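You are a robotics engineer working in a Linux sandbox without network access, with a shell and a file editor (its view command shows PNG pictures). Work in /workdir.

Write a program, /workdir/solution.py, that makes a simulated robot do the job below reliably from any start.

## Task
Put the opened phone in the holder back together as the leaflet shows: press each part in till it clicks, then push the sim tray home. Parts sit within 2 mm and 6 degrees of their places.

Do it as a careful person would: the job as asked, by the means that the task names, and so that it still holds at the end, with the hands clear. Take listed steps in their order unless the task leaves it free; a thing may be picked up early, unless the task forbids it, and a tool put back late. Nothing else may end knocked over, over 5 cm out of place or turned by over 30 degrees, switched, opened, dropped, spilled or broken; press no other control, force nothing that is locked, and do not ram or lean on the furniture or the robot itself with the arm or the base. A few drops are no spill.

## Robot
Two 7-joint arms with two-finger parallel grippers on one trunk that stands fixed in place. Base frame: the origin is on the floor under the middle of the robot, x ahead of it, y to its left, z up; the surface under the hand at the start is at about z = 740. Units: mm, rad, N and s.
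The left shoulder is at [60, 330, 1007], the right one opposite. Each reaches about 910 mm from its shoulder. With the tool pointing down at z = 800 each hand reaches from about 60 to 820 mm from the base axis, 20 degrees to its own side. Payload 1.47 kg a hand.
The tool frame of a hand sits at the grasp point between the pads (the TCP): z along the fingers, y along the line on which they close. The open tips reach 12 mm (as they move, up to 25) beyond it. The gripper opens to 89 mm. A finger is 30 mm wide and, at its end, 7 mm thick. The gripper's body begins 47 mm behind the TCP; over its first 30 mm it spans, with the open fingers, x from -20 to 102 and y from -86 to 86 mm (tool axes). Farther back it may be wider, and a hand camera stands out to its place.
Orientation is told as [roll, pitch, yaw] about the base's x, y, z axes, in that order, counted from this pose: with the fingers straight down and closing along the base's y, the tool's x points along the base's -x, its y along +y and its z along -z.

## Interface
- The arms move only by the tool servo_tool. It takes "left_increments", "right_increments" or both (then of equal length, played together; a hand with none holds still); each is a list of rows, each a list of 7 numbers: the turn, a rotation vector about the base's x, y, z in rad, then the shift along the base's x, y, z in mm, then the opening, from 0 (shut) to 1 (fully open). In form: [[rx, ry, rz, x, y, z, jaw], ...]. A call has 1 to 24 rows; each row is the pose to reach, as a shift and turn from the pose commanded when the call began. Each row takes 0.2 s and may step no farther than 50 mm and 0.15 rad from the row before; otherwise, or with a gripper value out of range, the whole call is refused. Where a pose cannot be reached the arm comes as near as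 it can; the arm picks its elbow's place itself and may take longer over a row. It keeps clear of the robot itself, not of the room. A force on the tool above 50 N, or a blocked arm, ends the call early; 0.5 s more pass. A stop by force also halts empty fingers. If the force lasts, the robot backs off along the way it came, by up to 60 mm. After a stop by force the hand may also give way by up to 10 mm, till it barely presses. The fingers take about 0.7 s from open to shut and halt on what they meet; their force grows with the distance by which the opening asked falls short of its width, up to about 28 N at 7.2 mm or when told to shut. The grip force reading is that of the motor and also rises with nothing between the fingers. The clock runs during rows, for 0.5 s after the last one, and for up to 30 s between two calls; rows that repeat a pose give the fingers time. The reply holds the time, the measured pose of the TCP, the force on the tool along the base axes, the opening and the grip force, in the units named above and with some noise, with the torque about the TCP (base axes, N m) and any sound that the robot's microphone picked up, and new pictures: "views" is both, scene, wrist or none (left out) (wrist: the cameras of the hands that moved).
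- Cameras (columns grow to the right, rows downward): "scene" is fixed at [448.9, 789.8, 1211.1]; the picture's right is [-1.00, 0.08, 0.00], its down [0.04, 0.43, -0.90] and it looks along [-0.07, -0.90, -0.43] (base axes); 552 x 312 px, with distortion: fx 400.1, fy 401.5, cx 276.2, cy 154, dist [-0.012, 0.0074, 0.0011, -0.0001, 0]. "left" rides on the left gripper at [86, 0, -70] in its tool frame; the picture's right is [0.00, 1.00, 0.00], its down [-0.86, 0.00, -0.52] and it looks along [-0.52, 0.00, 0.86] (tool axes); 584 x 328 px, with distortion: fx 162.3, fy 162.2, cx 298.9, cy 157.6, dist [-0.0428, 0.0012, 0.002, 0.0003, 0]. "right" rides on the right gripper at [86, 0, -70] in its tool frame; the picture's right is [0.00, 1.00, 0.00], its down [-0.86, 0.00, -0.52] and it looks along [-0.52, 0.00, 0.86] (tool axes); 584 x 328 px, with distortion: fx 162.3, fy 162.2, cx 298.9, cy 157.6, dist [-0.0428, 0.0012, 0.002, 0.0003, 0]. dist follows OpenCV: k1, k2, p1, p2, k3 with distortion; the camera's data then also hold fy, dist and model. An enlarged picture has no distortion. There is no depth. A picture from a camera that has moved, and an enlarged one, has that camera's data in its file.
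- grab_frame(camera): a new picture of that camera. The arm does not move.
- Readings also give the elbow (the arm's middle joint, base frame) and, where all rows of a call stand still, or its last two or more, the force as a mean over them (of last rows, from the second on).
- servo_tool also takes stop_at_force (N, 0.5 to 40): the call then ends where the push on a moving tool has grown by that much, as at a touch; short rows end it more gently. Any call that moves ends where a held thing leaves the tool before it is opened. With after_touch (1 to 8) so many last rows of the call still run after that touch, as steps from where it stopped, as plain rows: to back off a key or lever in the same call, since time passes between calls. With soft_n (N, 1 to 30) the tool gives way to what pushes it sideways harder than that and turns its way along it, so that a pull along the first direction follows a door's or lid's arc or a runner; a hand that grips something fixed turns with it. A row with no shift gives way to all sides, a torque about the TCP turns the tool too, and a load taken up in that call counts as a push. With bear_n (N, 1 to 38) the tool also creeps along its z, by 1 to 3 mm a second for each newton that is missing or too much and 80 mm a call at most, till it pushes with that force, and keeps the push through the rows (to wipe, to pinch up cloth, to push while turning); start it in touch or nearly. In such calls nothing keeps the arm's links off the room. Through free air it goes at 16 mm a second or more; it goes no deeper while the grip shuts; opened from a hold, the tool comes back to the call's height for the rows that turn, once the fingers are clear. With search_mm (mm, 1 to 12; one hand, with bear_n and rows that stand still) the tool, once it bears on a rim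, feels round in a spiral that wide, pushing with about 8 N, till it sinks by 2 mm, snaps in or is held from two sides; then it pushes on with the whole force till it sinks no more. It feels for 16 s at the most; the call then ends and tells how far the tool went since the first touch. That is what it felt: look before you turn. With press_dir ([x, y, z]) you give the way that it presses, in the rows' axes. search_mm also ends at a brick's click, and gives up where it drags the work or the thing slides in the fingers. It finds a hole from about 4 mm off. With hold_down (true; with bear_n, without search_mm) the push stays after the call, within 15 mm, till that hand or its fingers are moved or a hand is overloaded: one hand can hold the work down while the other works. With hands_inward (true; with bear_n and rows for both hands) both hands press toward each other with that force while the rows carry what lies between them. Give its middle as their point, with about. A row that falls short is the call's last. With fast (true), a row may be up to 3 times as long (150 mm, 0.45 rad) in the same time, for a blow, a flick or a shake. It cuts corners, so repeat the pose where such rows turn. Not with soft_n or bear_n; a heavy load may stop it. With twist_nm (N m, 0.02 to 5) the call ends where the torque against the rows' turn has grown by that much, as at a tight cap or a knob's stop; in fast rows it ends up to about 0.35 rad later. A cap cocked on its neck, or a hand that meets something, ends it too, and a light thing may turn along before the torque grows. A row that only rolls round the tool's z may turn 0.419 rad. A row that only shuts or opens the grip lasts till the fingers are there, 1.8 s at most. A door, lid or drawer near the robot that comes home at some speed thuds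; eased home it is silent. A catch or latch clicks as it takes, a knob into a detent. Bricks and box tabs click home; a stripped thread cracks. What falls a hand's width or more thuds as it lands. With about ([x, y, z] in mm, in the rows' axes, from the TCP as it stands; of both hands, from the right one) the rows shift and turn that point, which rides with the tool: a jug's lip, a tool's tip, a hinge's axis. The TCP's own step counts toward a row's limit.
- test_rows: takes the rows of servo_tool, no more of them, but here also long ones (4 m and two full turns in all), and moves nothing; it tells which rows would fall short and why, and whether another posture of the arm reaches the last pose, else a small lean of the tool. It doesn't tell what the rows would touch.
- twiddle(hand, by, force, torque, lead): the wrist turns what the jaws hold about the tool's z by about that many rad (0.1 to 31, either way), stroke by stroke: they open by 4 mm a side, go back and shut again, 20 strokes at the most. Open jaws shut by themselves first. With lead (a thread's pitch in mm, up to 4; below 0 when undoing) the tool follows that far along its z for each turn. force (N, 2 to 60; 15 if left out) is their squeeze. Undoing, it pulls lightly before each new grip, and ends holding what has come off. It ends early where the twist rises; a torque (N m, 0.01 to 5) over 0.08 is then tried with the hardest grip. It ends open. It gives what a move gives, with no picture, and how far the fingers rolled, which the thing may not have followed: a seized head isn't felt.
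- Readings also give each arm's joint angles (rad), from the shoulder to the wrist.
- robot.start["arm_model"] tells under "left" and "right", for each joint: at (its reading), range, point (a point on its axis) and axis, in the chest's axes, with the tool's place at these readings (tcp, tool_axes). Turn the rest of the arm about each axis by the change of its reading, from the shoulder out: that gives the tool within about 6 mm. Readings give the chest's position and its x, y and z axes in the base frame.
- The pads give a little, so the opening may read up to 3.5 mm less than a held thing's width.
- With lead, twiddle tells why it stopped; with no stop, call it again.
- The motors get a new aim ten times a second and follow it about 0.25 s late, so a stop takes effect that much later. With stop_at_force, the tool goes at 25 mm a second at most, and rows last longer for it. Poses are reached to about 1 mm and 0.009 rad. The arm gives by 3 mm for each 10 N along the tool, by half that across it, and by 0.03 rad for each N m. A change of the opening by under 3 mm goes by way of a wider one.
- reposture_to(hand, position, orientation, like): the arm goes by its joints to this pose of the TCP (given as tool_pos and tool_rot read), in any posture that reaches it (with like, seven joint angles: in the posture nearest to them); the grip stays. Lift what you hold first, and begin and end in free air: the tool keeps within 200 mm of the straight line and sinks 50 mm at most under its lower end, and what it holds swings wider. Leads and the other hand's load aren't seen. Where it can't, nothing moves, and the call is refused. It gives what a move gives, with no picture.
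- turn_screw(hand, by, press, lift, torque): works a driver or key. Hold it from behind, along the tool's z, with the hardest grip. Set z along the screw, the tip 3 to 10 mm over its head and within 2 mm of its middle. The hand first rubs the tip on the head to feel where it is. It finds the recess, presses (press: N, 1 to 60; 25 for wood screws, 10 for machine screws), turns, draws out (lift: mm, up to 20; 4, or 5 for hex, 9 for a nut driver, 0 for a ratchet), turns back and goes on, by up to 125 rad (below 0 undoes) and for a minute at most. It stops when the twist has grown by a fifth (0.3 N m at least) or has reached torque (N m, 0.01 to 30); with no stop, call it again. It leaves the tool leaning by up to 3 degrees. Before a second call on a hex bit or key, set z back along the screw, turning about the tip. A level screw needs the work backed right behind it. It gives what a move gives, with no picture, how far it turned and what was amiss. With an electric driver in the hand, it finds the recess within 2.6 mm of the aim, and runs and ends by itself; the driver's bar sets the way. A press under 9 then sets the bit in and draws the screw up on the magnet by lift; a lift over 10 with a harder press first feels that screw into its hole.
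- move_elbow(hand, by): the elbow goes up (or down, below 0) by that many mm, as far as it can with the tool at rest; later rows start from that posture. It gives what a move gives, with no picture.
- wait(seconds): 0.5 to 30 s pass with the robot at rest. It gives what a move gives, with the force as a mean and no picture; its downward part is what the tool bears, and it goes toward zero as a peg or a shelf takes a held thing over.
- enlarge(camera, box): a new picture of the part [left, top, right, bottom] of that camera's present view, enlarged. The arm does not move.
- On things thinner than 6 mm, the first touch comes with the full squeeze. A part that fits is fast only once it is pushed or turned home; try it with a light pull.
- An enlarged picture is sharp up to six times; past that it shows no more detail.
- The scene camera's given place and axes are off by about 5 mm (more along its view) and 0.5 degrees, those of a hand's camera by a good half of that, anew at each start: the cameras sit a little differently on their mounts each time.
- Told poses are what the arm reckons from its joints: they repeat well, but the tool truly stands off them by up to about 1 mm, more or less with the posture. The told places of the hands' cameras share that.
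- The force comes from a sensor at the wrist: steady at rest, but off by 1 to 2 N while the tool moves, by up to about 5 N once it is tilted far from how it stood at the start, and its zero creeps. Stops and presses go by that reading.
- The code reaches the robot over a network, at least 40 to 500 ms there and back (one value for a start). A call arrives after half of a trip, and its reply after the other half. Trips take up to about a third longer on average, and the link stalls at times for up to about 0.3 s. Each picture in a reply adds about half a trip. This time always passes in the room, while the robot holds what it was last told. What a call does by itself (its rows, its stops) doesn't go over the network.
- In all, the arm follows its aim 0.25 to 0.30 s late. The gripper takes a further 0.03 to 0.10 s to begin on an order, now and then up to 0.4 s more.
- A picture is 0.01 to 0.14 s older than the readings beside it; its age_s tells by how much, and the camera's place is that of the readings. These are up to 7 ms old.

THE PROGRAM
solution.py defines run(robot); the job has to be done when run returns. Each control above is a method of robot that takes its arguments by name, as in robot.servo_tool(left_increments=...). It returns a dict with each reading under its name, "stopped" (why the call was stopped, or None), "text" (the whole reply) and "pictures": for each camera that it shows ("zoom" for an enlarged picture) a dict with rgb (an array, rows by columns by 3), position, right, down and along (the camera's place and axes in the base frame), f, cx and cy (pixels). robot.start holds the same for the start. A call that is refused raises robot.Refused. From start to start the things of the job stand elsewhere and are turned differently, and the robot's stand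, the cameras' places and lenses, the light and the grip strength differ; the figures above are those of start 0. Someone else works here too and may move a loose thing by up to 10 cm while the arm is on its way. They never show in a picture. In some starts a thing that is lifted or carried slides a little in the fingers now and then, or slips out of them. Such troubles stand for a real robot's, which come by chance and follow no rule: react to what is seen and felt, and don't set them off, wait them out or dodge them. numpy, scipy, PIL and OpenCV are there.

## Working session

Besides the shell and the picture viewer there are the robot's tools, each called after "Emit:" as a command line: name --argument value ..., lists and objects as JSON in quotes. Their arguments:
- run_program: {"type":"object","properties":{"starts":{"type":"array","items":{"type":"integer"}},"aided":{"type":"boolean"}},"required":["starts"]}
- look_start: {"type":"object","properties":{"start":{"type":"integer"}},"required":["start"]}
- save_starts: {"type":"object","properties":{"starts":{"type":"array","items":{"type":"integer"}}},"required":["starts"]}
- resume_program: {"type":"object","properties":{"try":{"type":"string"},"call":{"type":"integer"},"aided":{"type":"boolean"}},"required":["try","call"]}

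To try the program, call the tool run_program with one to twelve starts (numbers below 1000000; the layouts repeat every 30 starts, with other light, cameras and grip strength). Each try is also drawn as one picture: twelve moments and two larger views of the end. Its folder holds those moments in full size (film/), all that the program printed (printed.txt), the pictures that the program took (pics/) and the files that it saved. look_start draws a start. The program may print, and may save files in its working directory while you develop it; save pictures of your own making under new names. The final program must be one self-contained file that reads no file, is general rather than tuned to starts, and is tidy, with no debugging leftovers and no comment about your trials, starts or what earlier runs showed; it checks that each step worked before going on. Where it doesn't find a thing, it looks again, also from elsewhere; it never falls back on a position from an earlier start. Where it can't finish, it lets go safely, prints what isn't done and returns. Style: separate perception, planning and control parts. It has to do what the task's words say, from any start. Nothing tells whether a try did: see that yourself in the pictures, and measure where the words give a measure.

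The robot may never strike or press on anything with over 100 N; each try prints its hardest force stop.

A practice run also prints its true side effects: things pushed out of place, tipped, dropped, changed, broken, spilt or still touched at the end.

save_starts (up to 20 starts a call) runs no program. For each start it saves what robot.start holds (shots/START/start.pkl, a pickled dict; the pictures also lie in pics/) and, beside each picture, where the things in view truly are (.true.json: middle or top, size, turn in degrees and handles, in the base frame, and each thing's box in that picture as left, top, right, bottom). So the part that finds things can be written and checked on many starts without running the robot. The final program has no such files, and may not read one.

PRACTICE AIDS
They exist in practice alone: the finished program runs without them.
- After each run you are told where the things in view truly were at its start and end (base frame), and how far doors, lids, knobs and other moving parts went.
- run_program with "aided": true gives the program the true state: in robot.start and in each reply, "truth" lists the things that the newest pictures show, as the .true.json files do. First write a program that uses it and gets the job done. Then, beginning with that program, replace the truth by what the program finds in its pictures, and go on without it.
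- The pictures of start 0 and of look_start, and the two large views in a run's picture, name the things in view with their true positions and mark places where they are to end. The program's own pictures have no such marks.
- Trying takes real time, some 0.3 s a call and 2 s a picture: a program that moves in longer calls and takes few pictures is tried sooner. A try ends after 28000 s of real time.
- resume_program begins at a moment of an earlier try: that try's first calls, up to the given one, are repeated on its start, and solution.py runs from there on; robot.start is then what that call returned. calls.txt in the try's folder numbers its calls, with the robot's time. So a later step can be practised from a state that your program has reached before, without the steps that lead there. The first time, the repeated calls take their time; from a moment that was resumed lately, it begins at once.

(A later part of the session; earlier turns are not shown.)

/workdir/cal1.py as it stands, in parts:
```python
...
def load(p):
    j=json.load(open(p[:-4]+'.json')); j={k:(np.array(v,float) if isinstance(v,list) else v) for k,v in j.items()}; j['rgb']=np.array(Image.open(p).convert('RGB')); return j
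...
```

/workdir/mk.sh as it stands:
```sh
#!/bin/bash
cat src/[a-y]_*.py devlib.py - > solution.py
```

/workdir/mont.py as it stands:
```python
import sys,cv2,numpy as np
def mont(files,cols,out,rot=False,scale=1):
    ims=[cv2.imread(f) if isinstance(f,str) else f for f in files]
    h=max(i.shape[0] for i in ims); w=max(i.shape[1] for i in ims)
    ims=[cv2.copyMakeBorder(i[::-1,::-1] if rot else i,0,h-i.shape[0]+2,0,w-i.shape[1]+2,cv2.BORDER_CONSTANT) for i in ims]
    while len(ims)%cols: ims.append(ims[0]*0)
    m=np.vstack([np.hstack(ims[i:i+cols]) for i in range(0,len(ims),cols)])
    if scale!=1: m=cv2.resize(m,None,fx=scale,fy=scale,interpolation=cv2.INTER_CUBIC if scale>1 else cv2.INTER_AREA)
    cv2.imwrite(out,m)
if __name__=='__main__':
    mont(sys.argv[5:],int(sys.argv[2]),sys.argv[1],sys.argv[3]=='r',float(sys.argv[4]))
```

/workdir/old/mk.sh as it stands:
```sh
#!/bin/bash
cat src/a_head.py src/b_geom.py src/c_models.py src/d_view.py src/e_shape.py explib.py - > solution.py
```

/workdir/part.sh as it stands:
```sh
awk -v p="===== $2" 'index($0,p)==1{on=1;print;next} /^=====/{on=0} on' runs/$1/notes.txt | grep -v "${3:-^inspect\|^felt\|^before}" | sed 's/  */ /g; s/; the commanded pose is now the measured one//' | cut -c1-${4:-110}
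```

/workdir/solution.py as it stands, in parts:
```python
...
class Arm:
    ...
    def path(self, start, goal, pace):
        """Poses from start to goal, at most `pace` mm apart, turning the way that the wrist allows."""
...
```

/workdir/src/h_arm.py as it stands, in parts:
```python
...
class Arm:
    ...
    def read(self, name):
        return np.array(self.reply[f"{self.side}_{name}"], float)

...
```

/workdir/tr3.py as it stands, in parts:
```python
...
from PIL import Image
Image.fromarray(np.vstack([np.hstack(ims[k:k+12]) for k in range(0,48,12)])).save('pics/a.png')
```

```bash
cd /workdir && cp solution.py old/final_064.py && cp -r src old/src_064; cat > ver.py <<'E'
# montage: for each try the last picture that shows the open phone with shield + the last picture
import sys,glob,json,cv2,numpy as np,os
from mont import mont
ims=[];last=[]
for d in sorted(glob.glob(f'runs/{sys.argv[1]}_*')):
    fs=sorted(glob.glob(d+'/pics/*_zoom.png'),key=lambda f:int(os.path.basename(f).split('_')[0]))
    pick=None
    for f in fs[::-1]:
        j=json.load(open(f[:-4]+'.json')); im=cv2.imread(f).astype(int); b,g,r=im.transpose(2,0,1)
        orange=((r>130)&(r-b>70)&(r-g>30)); h,w=orange.shape
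        if j['right'][1]<-.8 and orange[h//4:3*h//4,w//3:2*w//3].mean()>.06 and ((g-r>40)&(b-r>40)).mean()<.2: pick=f; break
    a=cv2.imread(pick) if pick else np.zeros((328,584,3),np.uint8); z=cv2.imread(fs[-1])
    t=np.hstack([a[:,130:454],z[:,170:370]]); cv2.putText(t,d[-4:],(4,20),0,.7,(0,255,255),2); ims.append(t)
mont(ims,3,'pics/a.png',scale=float(sys.argv[2]) if len(sys.argv)>2 else 1)
E
python ver.py 064
```

```text
Traceback (most recent call last):
  File "/workdir/ver.py", line 13, in <module>
    t=np.hstack([a[:,130:454],z[:,170:370]]); cv2.putText(t,d[-4:],(4,20),0,.7,(0,255,255),2); ims.append(t)
ValueError: all the input array dimensions except for the concatenation axis must match exactly, but along dimension 0, the array at index 0 has size 328 and the array at index 1 has size 327
```

View /workdir/pics/a.png

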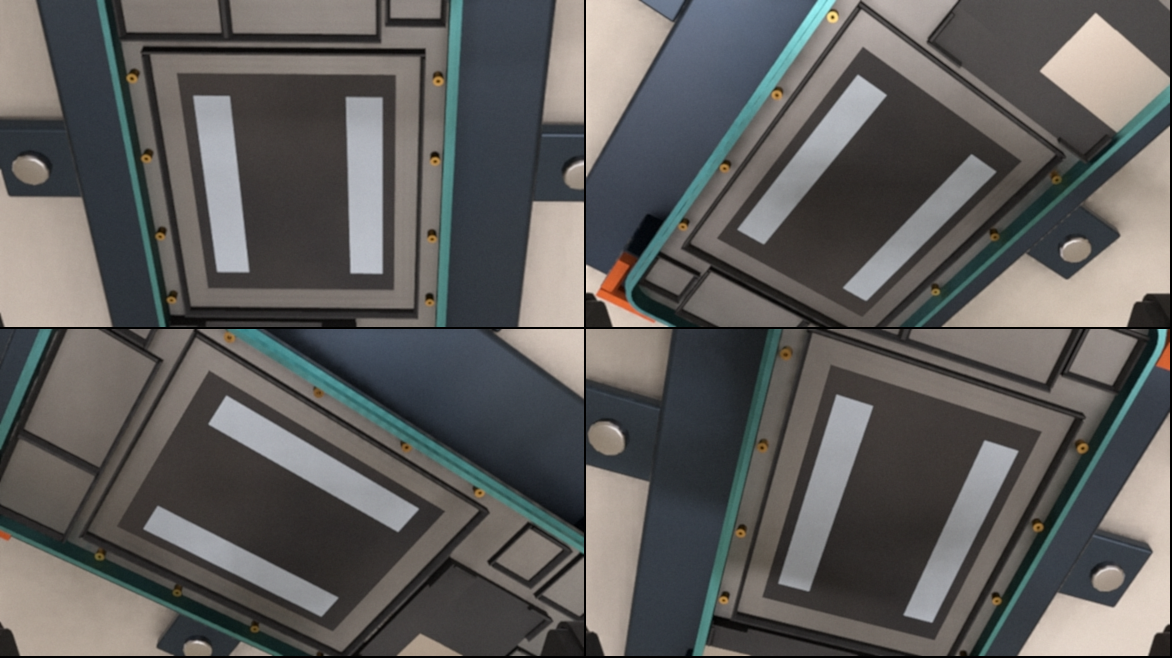

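```bash
cd /workdir && python - <<'E'
s=open('ver.py').read()
s=s.replace("a[:,130:454],z[:,170:370]","a[:324,130:454],z[:324,170:370]").replace(">.06",">.03")
open('ver.py','w').write(s)
E
python ver.py 064
```

```text
(no output)
```

View /workdir/pics/a.png

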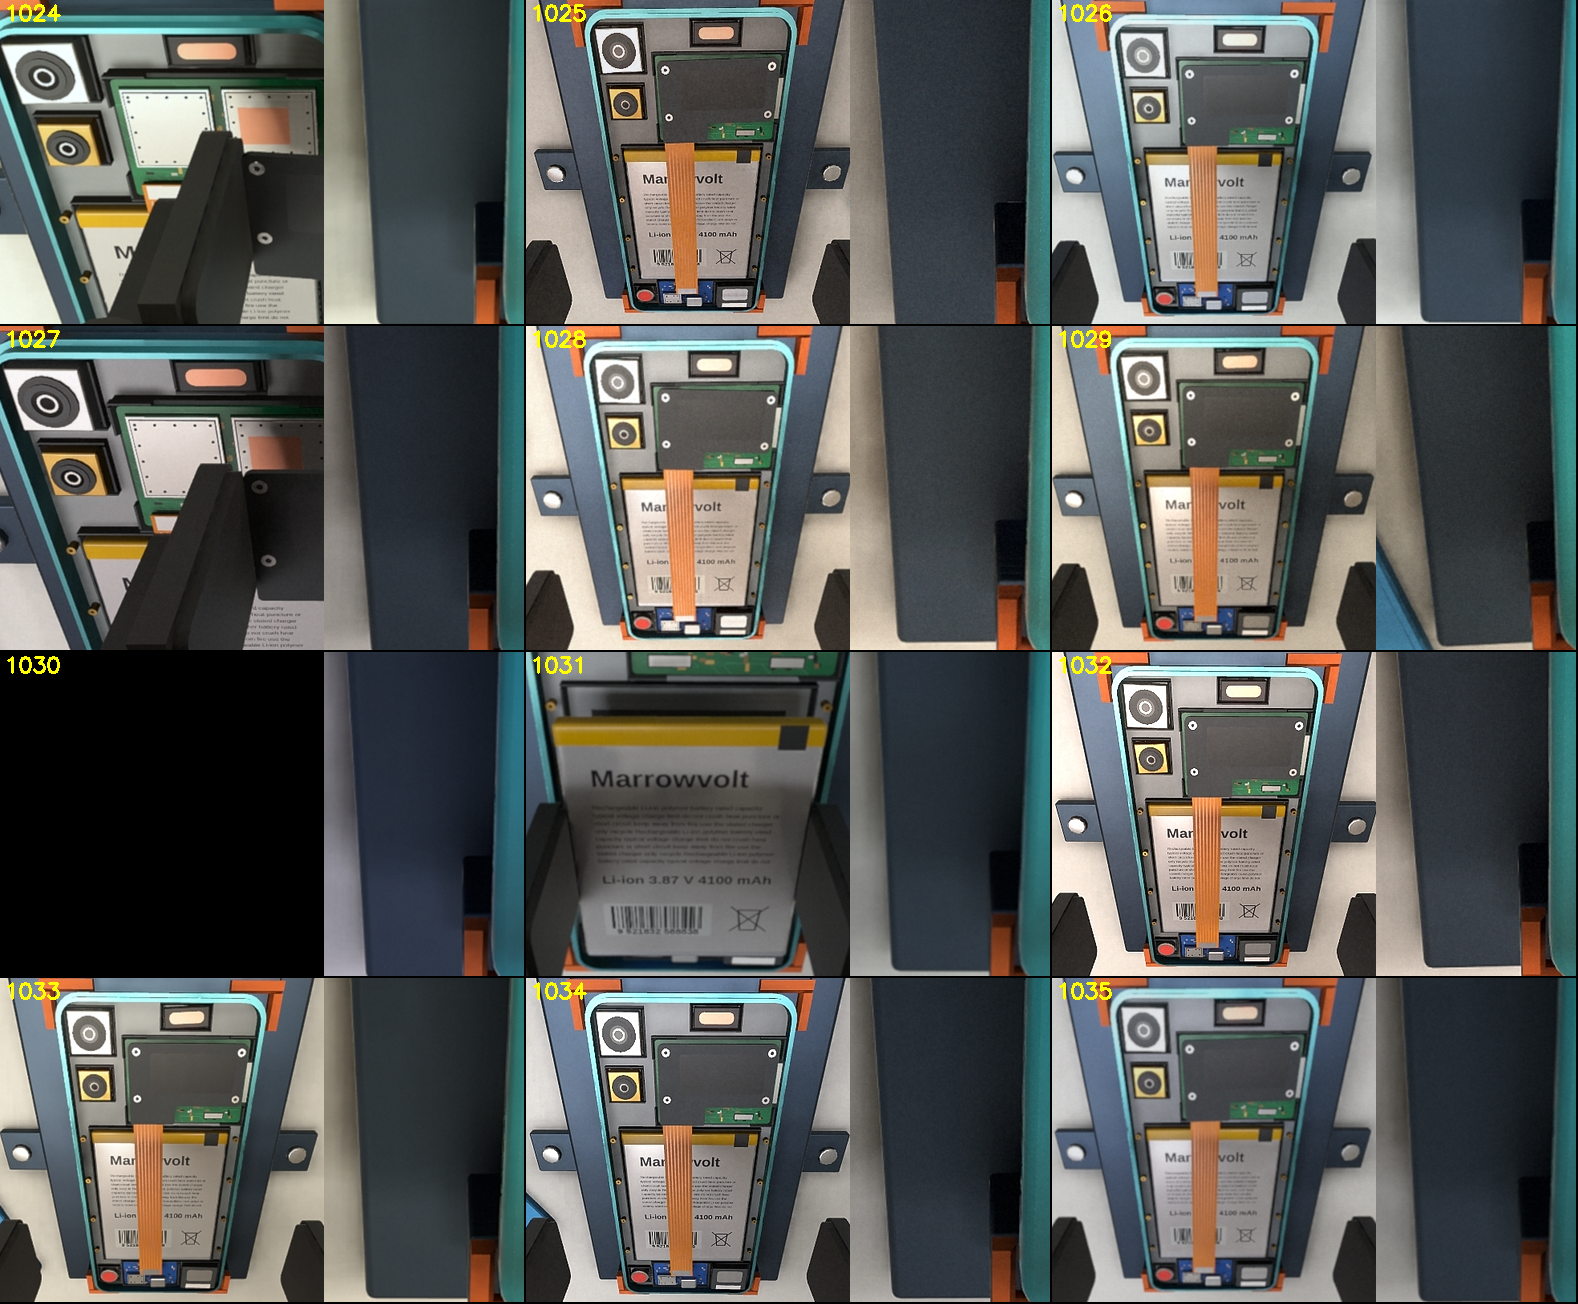

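```bash
cd /workdir && cat > ver.py <<'E'
# montage: for each try the open phone just before the cover is fetched + the last picture
import sys,glob,json,cv2,numpy as np,os
from mont import mont
ims=[]
for d in sorted(glob.glob(f'runs/{sys.argv[1]}_*')):
    if len(sys.argv)>3 and d[-4:] not in sys.argv[3:]: continue
    fs=sorted(glob.glob(d+'/pics/*_zoom.png'),key=lambda f:int(os.path.basename(f).split('_')[0]))
    pick=None;cand=None
    for f in fs[len(fs)//2:]:
        j=json.load(open(f[:-4]+'.json')); im=cv2.imread(f).astype(float); b,g,r=im.transpose(2,0,1)
        if ((g>1.5*r)&(b>1.4*r)&(b<1.25*g)&(g>50))[100:230,200:380].mean()>.5 and cand: pick=cand; break
        if j['right'][1]<-.8: cand=f
    a=cv2.imread(pick) if pick else np.zeros((328,584,3),np.uint8); z=cv2.imread(fs[-1])
    t=np.hstack([a[:324,150:434],z[:324,250:430]]); cv2.putText(t,d[-4:],(4,20),0,.7,(0,255,255),2); ims.append(t)
mont(ims,4,'pics/a.png',scale=float(sys.argv[2]))
E
python ver.py 064 0.85 1024 1027 1030 1031
```

```text
(no output)
```

View /workdir/pics/a.png

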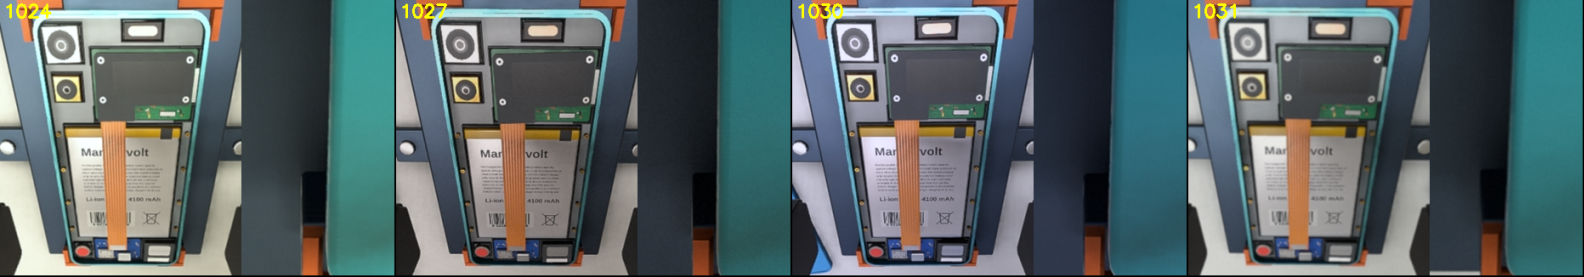

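```bash
cd /workdir; (cat tail_t.py; echo "LIMIT=1300") | ./mk.sh
```

```text
(no output)
```

Emit:
run_program --starts '[606,607,608,609,610,611,612,613,614,615,616,617]' --aided true

```text
start 606: the program ran to its end; ended at 900 s after 521 calls; force stops 0; side effects: none; picture: runs/065_start606/film.png
truly, at the start (base frame, mm): loaded sim tray middle [417.0, -297.0, 755.0], turned -58.0 degrees; green main board middle [640.0, 216.0, 755.0], turned -86.0 degrees; large silver camera middle [645.0, 146.0, 757.0], turned -86.0 degrees; blue charging board middle [520.0, 207.0, 756.0], turned -86.0 degrees; grey loudspeaker middle [526.0, 137.0, 756.0], turned -86.0 degrees; silver phone battery middle [543.0, -223.0, 756.0], turned -58.0 degrees; orange ribbon link middle [582.0, 192.0, 754.0], turned 4.0 degrees; black board shield middle [468.0, -270.0, 755.0], turned -58.0 degrees; teal back cover middle [557.0, -356.0, 759.0], turned -58.0 degrees; opened teal phone middle [510.0, -50.0, 772.0], turned -90.0 degrees; blue large parts mat middle [530.0, -312.0, 750.0], turned -58.0 degrees; blue small parts mat middle [584.0, 157.0, 747.0], turned -86.0 degrees
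truly, at the end (base frame, mm): loaded sim tray middle [557.0, -73.0, 771.0], turned -90.0 degrees; green main board middle [557.0, -59.0, 773.0], turned -89.0 degrees; large silver camera middle [576.0, -24.0, 773.0], turned -89.0 degrees; small gold camera middle [556.0, -24.0, 773.0], turned -90.0 degrees; blue charging board middle [444.0, -45.0, 772.0], turned -91.0 degrees; grey loudspeaker middle [444.0, -73.0, 772.0], turned -90.0 degrees; orange ribbon link middle [496.0, -45.0, 774.0], turned -90.0 degrees; teal back cover middle [510.0, -50.0, 775.0], turned -90.0 degrees; blue large parts mat middle [530.0, -312.0, 750.0], turned -58.0 degrees; blue small parts mat middle [584.0, 157.0, 747.0], turned -86.0 degrees; opened teal phone middle [510.0, -50.0, 772.0], turned -90.0 degrees
FAILED []
real 733 s

start 607: the program ran to its end; ended at 1043 s after 548 calls; force stops 0; side effects: none; picture: runs/065_start607/film.png
truly, at the start (base frame, mm): loaded sim tray middle [500.0, -274.0, 755.0], turned -94.0 degrees; green main board middle [638.0, 153.0, 755.0], turned -93.0 degrees; large silver camera middle [635.0, 83.0, 757.0], turned -93.0 degrees; small gold camera middle [632.0, 28.0, 756.0], turned -93.0 degrees; black earpiece middle [572.0, 31.0, 756.0], turned -93.0 degrees; blue charging board middle [519.0, 159.0, 756.0], turned -93.0 degrees; grey loudspeaker middle [515.0, 90.0, 756.0], turned -93.0 degrees; silver phone battery middle [645.0, -289.0, 756.0], turned -94.0 degrees; orange ribbon link middle [577.0, 136.0, 754.0], turned -3.0 degrees; black board shield middle [557.0, -282.0, 755.0], turned -94.0 degrees; teal back cover middle [579.0, -404.0, 759.0], turned -94.0 degrees; opened teal phone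 middle [610.0, -100.0, 772.0], turned -90.0 degrees; blue large parts mat middle [582.0, -352.0, 750.0], turned -94.0 degrees; blue small parts mat middle [576.0, 101.0, 747.0], turned -93.0 degrees
truly, at the end (base frame, mm): green main board middle [657.0, -110.0, 773.0], turned -90.0 degrees; large silver camera middle [676.0, -74.0, 773.0], turned -90.0 degrees; small gold camera middle [656.0, -74.0, 773.0], turned -90.0 degrees; blue charging board middle [544.0, -95.0, 772.0], turned -90.0 degrees; grey loudspeaker middle [544.0, -123.0, 772.0], turned -89.0 degrees; orange ribbon link middle [597.0, -95.0, 774.0], turned -90.0 degrees; teal back cover middle [610.0, -100.0, 775.0], turned -90.0 degrees; blue large parts mat middle [582.0, -352.0, 750.0], turned -94.0 degrees; opened teal phone middle [610.0, -100.0, 772.0], turned -90.0 degrees; blue small parts mat middle [576.0, 101.0, 747.0], turned -93.0 degrees
FAILED []
real 771 s

start 608: the program ran to its end; ended at 957 s after 523 calls; force stops 0; side effects: none; picture: runs/065_start608/film.png
truly, at the start (base frame, mm): loaded sim tray middle [538.0, -231.0, 755.0], turned -99.0 degrees; green main board middle [634.0, 193.0, 755.0], turned -116.0 degrees; large silver camera middle [604.0, 130.0, 757.0], turned -116.0 degrees; small gold camera middle [580.0, 80.0, 756.0], turned -116.0 degrees; black earpiece middle [526.0, 106.0, 756.0], turned -116.0 degrees; blue charging board middle [526.0, 245.0, 756.0], turned -116.0 degrees; grey loudspeaker middle [496.0, 182.0, 756.0], turned -116.0 degrees; silver phone battery middle [681.0, -259.0, 756.0], turned -99.0 degrees; orange ribbon link middle [571.0, 201.0, 754.0], turned -26.0 degrees; black board shield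 middle [594.0, -245.0, 755.0], turned -99.0 degrees; teal back cover middle [604.0, -368.0, 759.0], turned -99.0 degrees; blue small parts mat middle [556.0, 170.0, 747.0], turned -116.0 degrees; opened teal phone middle [560.0, -50.0, 772.0], turned -90.0 degrees
truly, at the end (base frame, mm): loaded sim tray middle [608.0, -73.0, 771.0], turned -90.0 degrees; green main board middle [607.0, -59.0, 773.0], turned -91.0 degrees; large silver camera middle [626.0, -24.0, 773.0], turned -91.0 degrees; small gold camera middle [606.0, -24.0, 773.0], turned -90.0 degrees; blue charging board middle [494.0, -45.0, 772.0], turned -90.0 degrees; grey loudspeaker middle [494.0, -73.0, 772.0], turned -88.0 degrees; orange ribbon link middle [547.0, -45.0, 774.0], turned -89.0 degrees; teal back cover middle [560.0, -49.0, 775.0], turned -90.0 degrees; blue large parts mat middle [613.0, -317.0, 750.0], turned -99.0 degrees; blue small parts mat middle [556.0, 170.0, 747.0], turned -116.0 degrees; opened teal phone middle [560.0, -49.0, 772.0], turned -90.0 degrees
FAILED []
real 759 s

start 609: the program ran to its end; ended at 1085 s after 546 calls; force stops 0; side effects: none; picture: runs/065_start609/film.png
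truly, at the start (base frame, mm): loaded sim tray middle [496.0, -306.0, 755.0], turned -74.0 degrees; green main board middle [642.0, 190.0, 755.0], turned -63.0 degrees; blue charging board middle [535.0, 135.0, 756.0], turned -63.0 degrees; grey loudspeaker middle [567.0, 73.0, 756.0], turned -63.0 degrees; silver phone battery middle [638.0, -271.0, 756.0], turned -74.0 degrees; orange ribbon link middle [597.0, 145.0, 754.0], turned 27.0 degrees; black board shield middle [553.0, -295.0, 755.0], turned -74.0 degrees; teal back cover middle [615.0, -402.0, 759.0], turned -74.0 degrees; blue small parts mat middle [613.0, 113.0, 747.0], turned -63.0 degrees; opened teal phone middle [560.0, -150.0, 772.0], turned -90.0 degrees; blue large parts mat middle [600.0, -352.0, 750.0], turned -74.0 degrees
truly, at the end (base frame, mm): green main board middle [607.0, -159.0, 773.0], turned -90.0 degrees; large silver camera middle [626.0, -124.0, 773.0], turned -92.0 degrees; blue charging board middle [494.0, -145.0, 772.0], turned -90.0 degrees; grey loudspeaker middle [494.0, -173.0, 772.0], turned -90.0 degrees; silver phone battery middle [547.0, -149.0, 772.0], turned -90.0 degrees; orange ribbon link middle [546.0, -145.0, 774.0], turned -88.0 degrees; teal back cover middle [560.0, -149.0, 775.0], turned -90.0 degrees; blue large parts mat middle [600.0, -352.0, 750.0], turned -74.0 degrees; opened teal phone middle [560.0, -149.0, 772.0], turned -90.0 degrees; blue small parts mat middle [613.0, 113.0, 747.0], turned -63.0 degrees
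FAILED []
real 823 s

start 610: the program ran to its end; ended at 886 s after 524 calls; force stops 0; side effects: none; picture: runs/065_start610/film.png
truly, at the start (base frame, mm): loaded sim tray middle [494.0, -186.0, 755.0], turned -91.0 degrees; green main board middle [565.0, 208.0, 755.0], turned -80.0 degrees; large silver camera middle [577.0, 139.0, 757.0], turned -80.0 degrees; small gold camera middle [587.0, 85.0, 756.0], turned -80.0 degrees; black earpiece middle [528.0, 75.0, 756.0], turned -80.0 degrees; blue charging board middle [447.0, 188.0, 756.0], turned -80.0 degrees; grey loudspeaker middle [459.0, 119.0, 756.0], turned -80.0 degrees; silver phone battery middle [640.0, -192.0, 756.0], turned -91.0 degrees; orange ribbon link middle [510.0, 178.0, 754.0], turned 10.0 degrees; black board shield middle [552.0, -191.0, 755.0], turned -91.0 degrees; teal back cover middle [580.0, -311.0, 759.0], turned -91.0 degrees; blue small parts mat middle [516.0, 144.0, 747.0], turned -80.0 degrees; opened teal phone middle [560.0, -50.0, 772.0], turned -90.0 degrees; blue large parts mat middle [581.0, -259.0, 750.0], turned -91.0 degrees
truly, at the end (base frame, mm): loaded sim tray middle [608.0, -73.0, 771.0], turned -90.0 degrees; green main board middle [608.0, -59.0, 773.0], turned -90.0 degrees; large silver camera middle [626.0, -24.0, 773.0], turned -90.0 degrees; small gold camera middle [607.0, -24.0, 773.0], turned -88.0 degrees; blue charging board middle [495.0, -45.0, 772.0], turned -90.0 degrees; grey loudspeaker middle [495.0, -73.0, 772.0], turned -91.0 degrees; orange ribbon link middle [547.0, -45.0, 774.0], turned -89.0 degrees; teal back cover middle [560.0, -49.0, 775.0], turned -90.0 degrees; blue large parts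 mat middle [581.0, -259.0, 750.0], turned -91.0 degrees; blue small parts mat middle [516.0, 144.0, 747.0], turned -80.0 degrees; opened teal phone middle [560.0, -49.0, 772.0], turned -90.0 degrees; phone leaflet middle [857.0, -135.0, 873.0], turned -89.0 degrees
FAILED []
real 705 s

start 611: the program ran to its end; ended at 1066 s after 545 calls; force stops 0; side effects: none; picture: runs/065_start611/film.png
truly, at the start (base frame, mm): loaded sim tray middle [548.0, -181.0, 755.0], turned -86.0 degrees; green main board middle [679.0, 177.0, 755.0], turned -119.0 degrees; large silver camera middle [645.0, 116.0, 757.0], turned -119.0 degrees; small gold camera middle [619.0, 68.0, 756.0], turned -119.0 degrees; black earpiece middle [566.0, 97.0, 756.0], turned -119.0 degrees; blue charging board middle [574.0, 236.0, 756.0], turned -119.0 degrees; grey loudspeaker middle [540.0, 175.0, 756.0], turned -119.0 degrees; silver phone battery middle [694.0, -175.0, 756.0], turned -86.0 degrees; orange ribbon link middle [617.0, 189.0, 754.0], turned -29.0 degrees; black board shield middle [606.0, -181.0, 755.0], turned -86.0 degrees; teal back cover middle [643.0, -299.0, 759.0], turned -86.0 degrees; opened teal phone middle [560.0, -50.0, 772.0], turned -90.0 degrees; blue large parts mat middle [640.0, -247.0, 750.0], turned -86.0 degrees; blue small parts mat middle [600.0, 159.0, 747.0], turned -119.0 degrees
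truly, at the end (base frame, mm): loaded sim tray middle [607.0, -73.0, 771.0], turned -90.0 degrees; green main board middle [608.0, -59.0, 773.0], turned -90.0 degrees; large silver camera middle [626.0, -24.0, 773.0], turned -90.0 degrees; small gold camera middle [607.0, -24.0, 773.0], turned -92.0 degrees; blue charging board middle [495.0, -45.0, 772.0], turned -90.0 degrees; grey loudspeaker middle [495.0, -73.0, 772.0], turned -90.0 degrees; orange ribbon link middle [547.0, -45.0, 774.0], turned -91.0 degrees; teal back cover middle [560.0, -49.0, 775.0], turned -90.0 degrees; blue large parts mat middle [640.0, -247.0, 750.0], turned -86.0 degrees; blue small parts mat middle [600.0, 159.0, 747.0], turned -119.0 degrees; opened teal phone middle [560.0, -49.0, 772.0], turned -90.0 degrees
FAILED []
real 777 s

start 612: the program ran to its end; ended at 1208 s after 647 calls; force stops 0; side effects: none; picture: runs/065_start612/film.png
truly, at the start (base frame, mm): loaded sim tray middle [592.0, -266.0, 755.0], turned -85.0 degrees; green main board middle [762.0, 177.0, 755.0], turned -112.0 degrees; large silver camera middle [737.0, 112.0, 757.0], turned -112.0 degrees; small gold camera middle [716.0, 61.0, 756.0], turned -112.0 degrees; black earpiece middle [661.0, 83.0, 756.0], turned -112.0 degrees; blue charging board middle [651.0, 222.0, 756.0], turned -112.0 degrees; grey loudspeaker middle [625.0, 156.0, 756.0], turned -112.0 degrees; silver phone battery middle [738.0, -258.0, 756.0], turned -85.0 degrees; orange ribbon link middle [699.0, 181.0, 754.0], turned -22.0 degrees; black board shield middle [651.0, -265.0, 755.0], turned -85.0 degrees; teal back cover middle [690.0, -382.0, 759.0], turned -85.0 degrees; opened teal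 phone middle [660.0, -100.0, 772.0], turned -90.0 degrees; blue large parts mat middle [686.0, -330.0, 750.0], turned -85.0 degrees
truly, at the end (base frame, mm): green main board middle [707.0, -109.0, 773.0], turned -89.0 degrees; large silver camera middle [726.0, -74.0, 773.0], turned -89.0 degrees; small gold camera middle [706.0, -74.0, 773.0], turned -92.0 degrees; black earpiece middle [731.0, -108.0, 772.0], turned 88.0 degrees; round vibration motor middle [594.0, -71.0, 772.0], turned -84.0 degrees; orange ribbon link middle [646.0, -95.0, 774.0], turned -89.0 degrees; teal back cover middle [660.0, -99.0, 775.0], turned -90.0 degrees; blue large parts mat middle [686.0, -330.0, 750.0], turned -85.0 degrees; blue small parts mat middle [686.0, 150.0, 747.0], turned -111.0 degrees; opened teal phone middle [660.0, -99.0, 772.0], turned -90.0 degrees
FAILED []
real 862 s

start 613: the program ran to its end; ended at 1127 s after 613 calls; force stops 0; side effects: none; picture: runs/065_start613/film.png
truly, at the start (base frame, mm): loaded sim tray middle [587.0, -137.0, 755.0], turned -101.0 degrees; green main board middle [616.0, 330.0, 755.0], turned -73.0 degrees; large silver camera middle [637.0, 263.0, 757.0], turned -73.0 degrees; small gold camera middle [652.0, 210.0, 756.0], turned -73.0 degrees; black earpiece middle [595.0, 193.0, 756.0], turned -73.0 degrees; blue charging board middle [502.0, 295.0, 756.0], turned -73.0 degrees; grey loudspeaker middle [522.0, 228.0, 756.0], turned -73.0 degrees; silver phone battery middle [730.0, -169.0, 756.0], turned -101.0 degrees; orange ribbon link middle [565.0, 293.0, 754.0], turned 17.0 degrees; black board shield middle [644.0, -152.0, 755.0], turned -101.0 degrees; teal back cover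 middle [649.0, -276.0, 759.0], turned -101.0 degrees; opened teal phone middle [610.0, 50.0, 772.0], turned -90.0 degrees; blue small parts mat middle [575.0, 260.0, 747.0], turned -73.0 degrees
truly, at the end (base frame, mm): loaded sim tray middle [657.0, 26.0, 771.0], turned -90.0 degrees; green main board middle [657.0, 40.0, 773.0], turned -90.0 degrees; large silver camera middle [676.0, 76.0, 773.0], turned -90.0 degrees; small gold camera middle [656.0, 76.0, 773.0], turned -88.0 degrees; black earpiece middle [681.0, 41.0, 772.0], turned -91.0 degrees; round vibration motor middle [544.0, 78.0, 772.0], turned -107.0 degrees; blue charging board middle [544.0, 55.0, 772.0], turned -90.0 degrees; grey loudspeaker middle [544.0, 27.0, 772.0], turned -90.0 degrees; orange ribbon link middle [597.0, 55.0, 774.0], turned -89.0 degrees; teal back cover middle [610.0, 50.0, 775.0], turned -90.0 degrees; blue small parts mat middle [575.0, 260.0, 747.0], turned -73.0 degrees; blue large parts mat middle [660.0, -225.0, 750.0], turned -101.0 degrees; opened teal phone middle [610.0, 50.0, 772.0], turned -90.0 degrees
FAILED []
real 859 s

start 614: the program ran to its end; ended at 1090 s after 534 calls; force stops 0; side effects: none; picture: runs/065_start614/film.png
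truly, at the start (base frame, mm): loaded sim tray middle [461.0, -131.0, 755.0], turned -76.0 degrees; green main board middle [510.0, 351.0, 755.0], turned -60.0 degrees; large silver camera middle [545.0, 291.0, 757.0], turned -60.0 degrees; small gold camera middle [573.0, 243.0, 756.0], turned -60.0 degrees; blue charging board middle [406.0, 291.0, 756.0], turned -60.0 degrees; grey loudspeaker middle [441.0, 230.0, 756.0], turned -60.0 degrees; silver phone battery middle [604.0, -101.0, 756.0], turned -76.0 degrees; orange ribbon link middle [468.0, 304.0, 754.0], turned 30.0 degrees; black board shield middle [518.0, -121.0, 755.0], turned -76.0 degrees; teal back cover middle [576.0, -231.0, 759.0], turned -76.0 degrees; opened teal phone middle [510.0, 50.0, 772.0], turned -90.0 degrees; blue small parts mat middle [486.0, 274.0, 747.0], turned -60.0 degrees; blue large parts mat middle [563.0, -180.0, 750.0], turned -76.0 degrees
truly, at the end (base frame, mm): green main board middle [557.0, 41.0, 773.0], turned -90.0 degrees; large silver camera middle [576.0, 76.0, 773.0], turned -88.0 degrees; blue charging board middle [444.0, 55.0, 772.0], turned -90.0 degrees; grey loudspeaker middle [444.0, 27.0, 772.0], turned -90.0 degrees; orange ribbon link middle [497.0, 55.0, 774.0], turned -88.0 degrees; teal back cover middle [510.0, 50.0, 775.0], turned -90.0 degrees; blue small parts mat middle [486.0, 274.0, 747.0], turned -60.0 degrees; blue large parts mat middle [563.0, -180.0, 750.0], turned -76.0 degrees; opened teal phone middle [510.0, 50.0, 772.0], turned -90.0 degrees
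FAILED []
real 830 s

start 615: the program ran to its end; ended at 764 s after 329 calls; force stops 0; side effects: none; picture: runs/065_start615/film.png
truly, at the start (base frame, mm): loaded sim tray middle [512.0, -245.0, 755.0], turned -120.0 degrees; green main board middle [563.0, 237.0, 755.0], turned -79.0 degrees; large silver camera middle [576.0, 169.0, 757.0], turned -79.0 degrees; small gold camera middle [587.0, 115.0, 756.0], turned -79.0 degrees; black earpiece middle [528.0, 103.0, 756.0], turned -79.0 degrees; round vibration motor middle [469.0, 91.0, 756.0], turned -79.0 degrees; blue charging board middle [445.0, 214.0, 756.0], turned -79.0 degrees; grey loudspeaker middle [459.0, 145.0, 756.0], turned -79.0 degrees; silver phone battery middle [637.0, -321.0, 756.0], turned -120.0 degrees; orange ribbon link middle [508.0, 206.0, 754.0], turned 11.0 degrees; black board shield middle [561.0, -277.0, 755.0], turned -120.0 degrees; teal back cover middle [527.0, -397.0, 759.0], turned -120.0 degrees; blue small parts mat middle [514.0, 172.0, 747.0], turned -79.0 degrees; opened teal phone middle [510.0, -100.0, 772.0], turned -90.0 degrees; blue large parts mat middle [553.0, -351.0, 750.0], turned -120.0 degrees
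truly, at the end (base frame, mm): loaded sim tray middle [512.0, -245.0, 755.0], turned -120.0 degrees; green main board middle [557.0, -110.0, 773.0], turned -90.0 degrees; large silver camera middle [576.0, -75.0, 773.0], turned -89.0 degrees; small gold camera middle [556.0, -75.0, 773.0], turned -90.0 degrees; black earpiece middle [581.0, -109.0, 772.0], turned -88.0 degrees; blue charging board middle [445.0, 214.0, 756.0], turned -79.0 degrees; grey loudspeaker middle [459.0, 145.0, 756.0], turned -79.0 degrees; silver phone battery middle [637.0, -321.0, 756.0], turned -120.0 degrees; orange ribbon link middle [508.0, 206.0, 754.0], turned 11.0 degrees; black board shield middle [561.0, -277.0, 755.0], turned -120.0 degrees; teal back cover middle [527.0, -397.0, 759.0], turned -120.0 degrees; blue large parts mat middle [553.0, -351.0, 750.0], turned -120.0 degrees; blue small parts mat middle [514.0, 172.0, 747.0], turned -79.0 degrees; opened teal phone middle [510.0, -100.0, 772.0], turned -90.0 degrees
FAILED ['vibration motor:False']
real 689 s

start 616: the program ran to its end; ended at 1046 s after 591 calls; force stops 0; side effects: none; picture: runs/065_start616/film.png
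truly, at the start (base frame, mm): loaded sim tray middle [482.0, -216.0, 755.0], turned -77.0 degrees; green main board middle [540.0, 271.0, 755.0], turned -55.0 degrees; large silver camera middle [580.0, 214.0, 757.0], turned -55.0 degrees; blue charging board middle [441.0, 203.0, 756.0], turned -55.0 degrees; grey loudspeaker middle [481.0, 146.0, 756.0], turned -55.0 degrees; silver phone battery middle [625.0, -186.0, 756.0], turned -77.0 degrees; orange ribbon link middle [502.0, 221.0, 754.0], turned 35.0 degrees; black board shield middle [540.0, -206.0, 755.0], turned -77.0 degrees; teal back cover middle [597.0, -316.0, 759.0], turned -77.0 degrees; opened teal phone middle [560.0, -50.0, 772.0], turned -90.0 degrees; blue small parts mat middle [522.0, 192.0, 747.0], turned -55.0 degrees; blue large parts mat middle [585.0, -265.0, 750.0], turned -77.0 degrees
truly, at the end (base frame, mm): loaded sim tray middle [607.0, -73.0, 771.0], turned -90.0 degrees; green main board middle [607.0, -60.0, 773.0], turned -90.0 degrees; large silver camera middle [626.0, -24.0, 773.0], turned -88.0 degrees; blue charging board middle [494.0, -45.0, 772.0], turned -90.0 degrees; grey loudspeaker middle [494.0, -73.0, 772.0], turned -89.0 degrees; orange ribbon link middle [547.0, -45.0, 774.0], turned -87.0 degrees; teal back cover middle [560.0, -50.0, 775.0], turned -90.0 degrees; blue large parts mat middle [585.0, -265.0, 750.0], turned -77.0 degrees; blue small parts mat middle [522.0, 192.0, 747.0], turned -55.0 degrees; opened teal phone middle [560.0, -50.0, 772.0], turned -90.0 degrees
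FAILED []
real 815 s

start 617: the program ran to its end; ended at 1295 s after 646 calls; force stops 0; side effects: none; picture: runs/065_start617/film.png
truly, at the start (base frame, mm): loaded sim tray middle [424.0, -245.0, 755.0], turned -78.0 degrees; green main board middle [638.0, 195.0, 755.0], turned -117.0 degrees; large silver camera middle [607.0, 133.0, 757.0], turned -117.0 degrees; small gold camera middle [582.0, 84.0, 756.0], turned -117.0 degrees; black earpiece middle [528.0, 111.0, 756.0], turned -117.0 degrees; round vibration motor middle [475.0, 139.0, 756.0], turned -117.0 degrees; blue charging board middle [532.0, 250.0, 756.0], turned -117.0 degrees; grey loudspeaker middle [500.0, 188.0, 756.0], turned -117.0 degrees; silver phone battery middle [568.0, -219.0, 756.0], turned -78.0 degrees; orange ribbon link middle [576.0, 205.0, 754.0], turned -27.0 degrees; black board shield middle [482.0, -237.0, 755.0], turned -78.0 degrees; teal back cover middle [536.0, -349.0, 759.0], turned -78.0 degrees; opened teal phone middle [510.0, -50.0, 772.0], turned -90.0 degrees; blue small parts mat middle [560.0, 174.0, 747.0], turned -117.0 degrees; blue large parts mat middle [525.0, -298.0, 750.0], turned -78.0 degrees
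truly, at the end (base frame, mm): loaded sim tray middle [557.0, -73.0, 771.0], turned -90.0 degrees; green main board middle [557.0, -59.0, 773.0], turned -89.0 degrees; large silver camera middle [576.0, -24.0, 773.0], turned -89.0 degrees; small gold camera middle [556.0, -24.0, 773.0], turned -89.0 degrees; blue charging board middle [444.0, -45.0, 772.0], turned -89.0 degrees; grey loudspeaker middle [444.0, -73.0, 772.0], turned -90.0 degrees; orange ribbon link middle [496.0, -45.0, 774.0], turned -90.0 degrees; teal back cover middle [510.0, -50.0, 775.0], turned -90.0 degrees; blue large parts mat middle [525.0, -298.0, 750.0], turned -78.0 degrees; blue small parts mat middle [560.0, 174.0, 747.0], turned -117.0 degrees; opened teal phone middle [510.0, -50.0, 772.0], turned -90.0 degrees
FAILED []
real 935 s
```

```bash
cd /workdir; for d in runs/065_*; do echo "$(basename $d): $(awk '/^=====/{p=$2" "$3} /RETRY|TROUBLE/{printf "[%s: %s] ", p, substr($0,7,28)}' $d/notes.txt)"; done; ./part.sh 065_start615 "vibration motor" "^inspect\|^felt\|^before\|^suspect\|^confirm" | head -50
```

```text
065_start606: 
065_start607: 
065_start608: 
065_start609: 
065_start610: [shield 566/544s: it left the fingers] 
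065_start611: 
065_start612: 
065_start613: [vibration motor: it tips over in the fingers] [vibration motor: it tips over in the fingers] 
065_start614: 
065_start615: [vibration motor: it left the fingers] [vibration motor: it is nowhere to be seen] [vibration motor: it is nowhere to be seen] [vibration motor: E it is nowhere to be seen] 
065_start616: [battery 45/490s: it left the fingers] 
065_start617: [vibration motor: it tips over in the fingers] [charging board: it does not click] 
===== vibration motor 374/229s
overview vibration motor #29
gripped vibration motor [-0.7 0.5 0.5 1.1 16. -0. ] s0.71 c0.68 #31
gripped vibration motor [-0.3 0.6 -0.7 0.4 -5. 0. ] s0.78 c0.63 #32
gripped vibration motor [-0.3 0.7 -0.6 -0. -3.8 0. ] s0.78 c0.58 #33
gripped vibration motor [-0.4 1. -1.2 0.5 -0. -0. ] s0.81 c0.49 #34
grip 9.50 18.1 0
 ! stopped in row 9 (left hand): the held thing left the tool [47.89 -5.85 -1.47 0. 0. 0.04] 4.00 [ 0.29 0.45 
RETRY it left the fingers
 ! heard: thud
hunt vibration motor #35
mat [ 0. -0.3 -0. -0. 0. 0.1] s1.00 c0.85
blot 0.26 [545.64 -96.51 749.04]
blot 0.22 [ 519.53 -168.46 749.04]
* both vibration motor [ 510.6 -173.8 747.2 -117.3] s0.65 c1.00 7.15 0.01
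* both vibration motor [ 510.6 -173.7 747.5 37.6] s0.44 c1.00 7.47 0.01
* both vibration motor [ 510.7 -173.8 747.5 -5.6] s0.51 c1.00 7.44 0.01
hunt vibration motor #56
blot 1.17 [640.93 174.49 749.04]
blot 1.12 [ 489.78 -165.07 749.04]
blot 1.11 [487.3 -36.45 749.04]
hunt vibration motor #65
blot 1.27 [ 596.69 -158.34 749.04]
blot 1.20 [647.9 170.7 749.04]
blot 1.19 [490.37 -31.81 749.04]
* TRUTH [{'centre': [152.0, 31.0, 48.0], 'yaw': 101.0, 'tilt': 180, 'foot_top_z': [46.0, 50.0], 'size': [10.0,
RETRY it is nowhere to be seen
hunt vibration motor #70
mat [-0.1 -0.7 -0. -0. 0. 0.1] s1.00 c0.85
blot 0.27 [579.52 -67.1 749.04]
hunt vibration motor #77
blot 1.30 [642.61 174.27 749.04]
blot 1.14 [ 489.87 -165.23 749.04]
blot 1.10 [488.16 -36.55 749.04]
hunt vibration motor #88
blot 1.39 [ 646.96 -214.71 749.04]
blot 1.27 [647.9 170.36 749.04]
blot 1.20 [487.79 -35.47 749.04]
* TRUTH [{'centre': [152.0, 31.0, 48.0], 'yaw': 101.0, 'tilt': 180, 'foot_top_z': [46.0, 50.0], 'size': [10.0,
RETRY it is nowhere to be seen
TROUBLE it is nowhere to be seen
* TRUTH [{'centre': [152.0, 31.0, 48.0], 'yaw': 101.0, 'tilt': 180, 'foot_top_z': [46.0, 50.0], 'size': [10.0,
Stopped at the vibration motor: it is nowhere to be seen. Not done: vibration motor, charging board, loudspeak
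```

```bash
cd /workdir && for s in 612 617; do grep "^=====" runs/065_start$s/notes.txt | awk '{printf "%s %s, ",$2,$NF}'; echo; done; ./part.sh 065_start612 "earpiece" "^inspect\|^felt\|^before\|^suspect\|^confirm\|^approach" | head -30;  ./part.sh 065_start613 "vibration motor" "^inspect\|^felt\|^before\|^suspect\|^confirm\|^approach" | head -32;  ./part.sh 065_start617 "charging board" "^inspect\|^felt\|^before\|^suspect\|^confirm\|^approach" | head -24
```

```text
main 82/43s, large 173/96s, small 249/142s, earpiece 325/204s, vibration 525/453s, charging 596/514s, loudspeaker 671/560s, battery 50/601s, ribbon 741/643s, shield 814/691s, cover 976/744s, sim 1076/800s, 
main 83/53s, large 167/100s, small 228/138s, earpiece 299/182s, vibration 376/244s, charging 543/452s, loudspeaker 706/598s, battery 47/649s, ribbon 787/713s, shield 887/762s, cover 1059/820s, sim 1153/869s, 
===== earpiece 325/204s
overview earpiece #22
grip 15.90 7.5 30
in hand earpiece [-1.4 -0.7 0. -4.5 12.6 -1. ] s0.86 c1.00 #25
down True [ 0.52 0.23 -0. ] 6.56
down True [-0.48 -1.27 -0. ] 5.46
down True [ 0.02 1.33 -0. ] 6.71
down True [-0.68 -0.87 -0. ] 5.86
in phone earpiece [ 2.9 0.3 0.1 -2. -31.8 7. ] s0.38 c0.92 #27
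hunt earpiece #28
mat [-0.2 -0.4 -0. 0. 0. 0. ] s1.00 c0.87
blot 1.04 [ 745.79 -117.37 749.23]
blot 0.38 [ 714.28 -109.79 749.23]
blot 0.36 [ 718.19 -134.05 749.23]
* both earpiece [ 735.9 -107.1 773.9 -176.8] s0.70 c1.00 33.67 64.99
* found [72.89 -8.99 34.41] tilt 65 err [1. 1. 1.] true tilt 54 321s
* pinch 13 56.00 [ 722.18 -108.26 798.43 -176.74] to None
* pinch short by 0.26 slack 1.70
grip 15.90 10.3 9
* lay down [740.15 37.34 744.37 0.06] 0.00 0.00 hand [722.86 37.12 767.64 0.29] 9.08
* touched [-0.06 -0.02 3.46] 15.90
hunt earpiece #33
mat [-1.2 1.4 -0. -0. 0. 0.2] s1.00 c0.87
blot 1.26 [739.35 38.4 749.23]
blot 0.71 [706.38 28.53 749.23]
blot 0.60 [630.43 170.57 749.23]
* both earpiece [ 740.2 39.1 744.7 -179.6] s0.79 c0.91 4.46 0.00
* found [ 78.87 137.35 6.21] tilt 0 err [1. 1. 0.] true tilt 0 387s
* pinch 22 48.00 [ 731.6 39.07 771.61 -179.61] to [ 732.98 -107.24 770.43 -179.94]
* pinch short by 0.99 slack 1.70
===== vibration motor 313/194s
overview vibration motor #29
gripped vibration motor [ 0.2 0.9 -0.1 0.6 -6. 0. ] s0.77 c0.84 #31
gripped vibration motor [ 0.1 0.8 -0.3 0. -5.7 -0. ] s0.79 c0.84 #32
gripped vibration motor [ 0.1 0.8 -0.5 0.1 5.1 -0. ] s0.81 c0.84 #33
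gripped vibration motor [ 0.1 0.8 -0.7 0.1 3.1 -0. ] s0.80 c0.84 #34
gripped vibration motor [ 0.1 0.9 -0.7 0.2 3.3 -0. ] s0.81 c0.84 #35
gripped vibration motor [ 0.1 1.1 -1. 0.2 2.9 -0. ] s0.79 c0.84 #36
RETRY it tips over in the fingers
overview vibration motor #38
gripped vibration motor [-0.5 1.1 -0. 0.6 10.9 -0. ] s0.85 c0.82 #40
gripped vibration motor [-0.4 1.3 -0.9 -0.1 -6.6 -0. ] s0.77 c0.81 #41
gripped vibration motor [-0.5 1.3 -1. 0.1 6.1 -0. ] s0.76 c0.76 #42
gripped vibration motor [-0.5 1.4 -1. -0.6 5.1 -0. ] s0.77 c0.80 #43
gripped vibration motor [-0.5 1.4 -1.1 -0.6 4.2 0. ] s0.75 c0.82 #44
gripped vibration motor [-0.5 1.5 -1.2 -0.5 3.8 0. ] s0.75 c0.80 #45
RETRY it tips over in the fingers
hunt vibration motor #46
mat [-0.2 -0.8 -0. -0. 0. -0. ] s0.97 c0.88
blot 0.58 [647.41 22.24 748.59]
* both vibration motor [537.3 174.9 754. 169.5] s0.27 c0.76 14.43 0.01
* both vibration motor [ 537.5 174.7 753.8 -146. ] s0.79 c0.84 14.23 0.00
* found [-72.37 125.44 16.03] tilt 0 err [-1. -0. -0.] true tilt 0 445s
* pinch 297 48.00 [ 530.43 169.97 780.66 -146. ] to [544.28 77.28 769.79 179.97]
* pinch short by -0.76 slack 1.70
grip 10.00 15.1 48
in hand vibration motor [-0.1 0.2 -0.3 2.7 2.9 0. ] s0.75 c0.85 #62
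down False [ 0.33 -0.1 -0. ] 8.30
in phone vibration motor [ 1.2 -0.3 -0. 0.4 0.5 -2.2] s0.95 c0.88 #63
 ! heard: snap
press 3 0.08 0
===== charging board 543/452s
overview charging board #49
grip 18.10 7.4 0
in hand charging board [ 0.2 0.7 0.1 0.8 1.2 -0.2] s0.74 c0.73 #52
down True [-0.32 -0.33 -0. ] 8.55
down True [-0.02 -0.33 -0. ] 8.74
in phone charging board [ 0.2 0.4 0.2 -1. -1.5 2.5] s0.87 c0.81 #53
 ! heard: snap
press 3 -0.61 0
 ! heard: pop
press 3 -0.04 1
press 5 -0.04 1
press 9 -0.14 1
press 3 0.05 1
press 5 0.05 1
press 9 0.05 1
press 3 0.05 1
press 5 0.05 1
press 9 -0.05 1
press 3 0.30 1
press 5 0.20 1
press 9 0.20 1
press 3 -0.15 1
press 5 -0.25 1
```

```bash
cd /workdir && ./part.sh 065_start617 "charging board" "^inspect\|^felt\|^before\|^suspect\|^confirm\|^approach" | tail -n +24 | head -30; ./part.sh 065_start617 "vibration motor" "^inspect\|^felt\|^before\|^suspect\|^confirm\|^approach" | tail -12; grep -c "heard: pop" runs/05[6-9]*/notes.txt runs/06*/notes.txt | grep -v ":0"; cat tail_d.py
```

```text
press 5 -0.25 1
press 9 -0.25 1
RETRY it does not click
in phone charging board [-0.6 0.2 -0.2 0.5 0.6 1.1] s0.74 c0.81 #54
 ! heard: snap
* dragged 4 [ 0.63 -0.21 -0. ] -1.13 [-1.6 0.4 1.5] False
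in phone charging board [-0.3 0.4 0.1 0.3 -0.4 0.7] s0.82 c0.81 #55
press 3 -0.61 0
gripped vibration motor [-0.1 0.6 -0.5 -0.4 4.5 -0. ] s0.75 c0.83 #38
RETRY it tips over in the fingers
overview vibration motor #40
gripped vibration motor [ 0.5 1.1 0.2 0.4 -11.6 0. ] s0.72 c0.82 #42
gripped vibration motor [ 0.4 1.3 -0.8 -0.2 4. -0.1] s0.77 c0.83 #43
gripped vibration motor [ 0.4 1.5 -1.4 -1.2 0.2 0. ] s0.72 c0.83 #44
grip 9.70 20.0 0
in hand vibration motor [ 0.2 0.3 -0.1 -0.4 -0.3 -0. ] s0.76 c0.83 #46
down True [ 0.16 -0.09 -0. ] 5.58
in phone vibration motor [ 0.3 0.5 0. -0.1 -0.2 0.5] s0.85 c0.86 #47
 ! heard: snap
press 3 0.61 0
runs/057_start523/notes.txt:1
runs/058_start535/notes.txt:1
runs/058_start539/notes.txt:5
runs/059_start567/notes.txt:2
runs/059_start569/notes.txt:1
runs/059_start570/notes.txt:2
runs/059_start572/notes.txt:1
runs/059_start575/notes.txt:1
runs/061_start578/notes.txt:1
runs/065_start616/notes.txt:1
runs/065_start617/notes.txt:1
# random drops of all parts, some stood on edge or flipped first
import random
STAND=[]; PD=.6; _F3=Fitter
class Fitter(_F3):
    def fit(s,part):
        s.stand=part.name in STAND; super().fit(part)
    def advance(s,pose,failures):
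        if s.stand:
            s.stand=False; fake=pose*at(z=s.shape.body.top)*OVER
            grips=sorted(pinches_of(s.reach,s.relief(),s.part,fake),key=lambda g:laying(s.part,g.hand)[1])
            if grips:
                s.pick(fake,grips[0]); s.lay_down(); note('* STOOD'); s.whereabouts=s.whereabouts.levelled().shifted([4,4,0]); raise Trouble('stood on purpose')
        return super().advance(pose,failures)
_run3=run
def run(robot):
    global ONLY
    rnd=random.Random(int(robot.start['pictures']['left']['rgb'].astype(int).sum()))
    ONLY=ONLY or [p.name for p in PARTS]
    if rnd.random()<.4: STAND.append(rnd.choice(['large camera','small camera','earpiece','loudspeaker']))
    if rnd.random()<.15: FLIP.append('ribbon')
    for p in PARTS:
        if p.name not in STAND+FLIP:
            DROPS[p.name]=[(round(rnd.uniform(.03,.97),2),round(rnd.uniform(-15,15))) for _ in range(1 if p in (MOTOR,RIBBON,COVER) else rnd.random()<PD)]
    _run3(robot)
```

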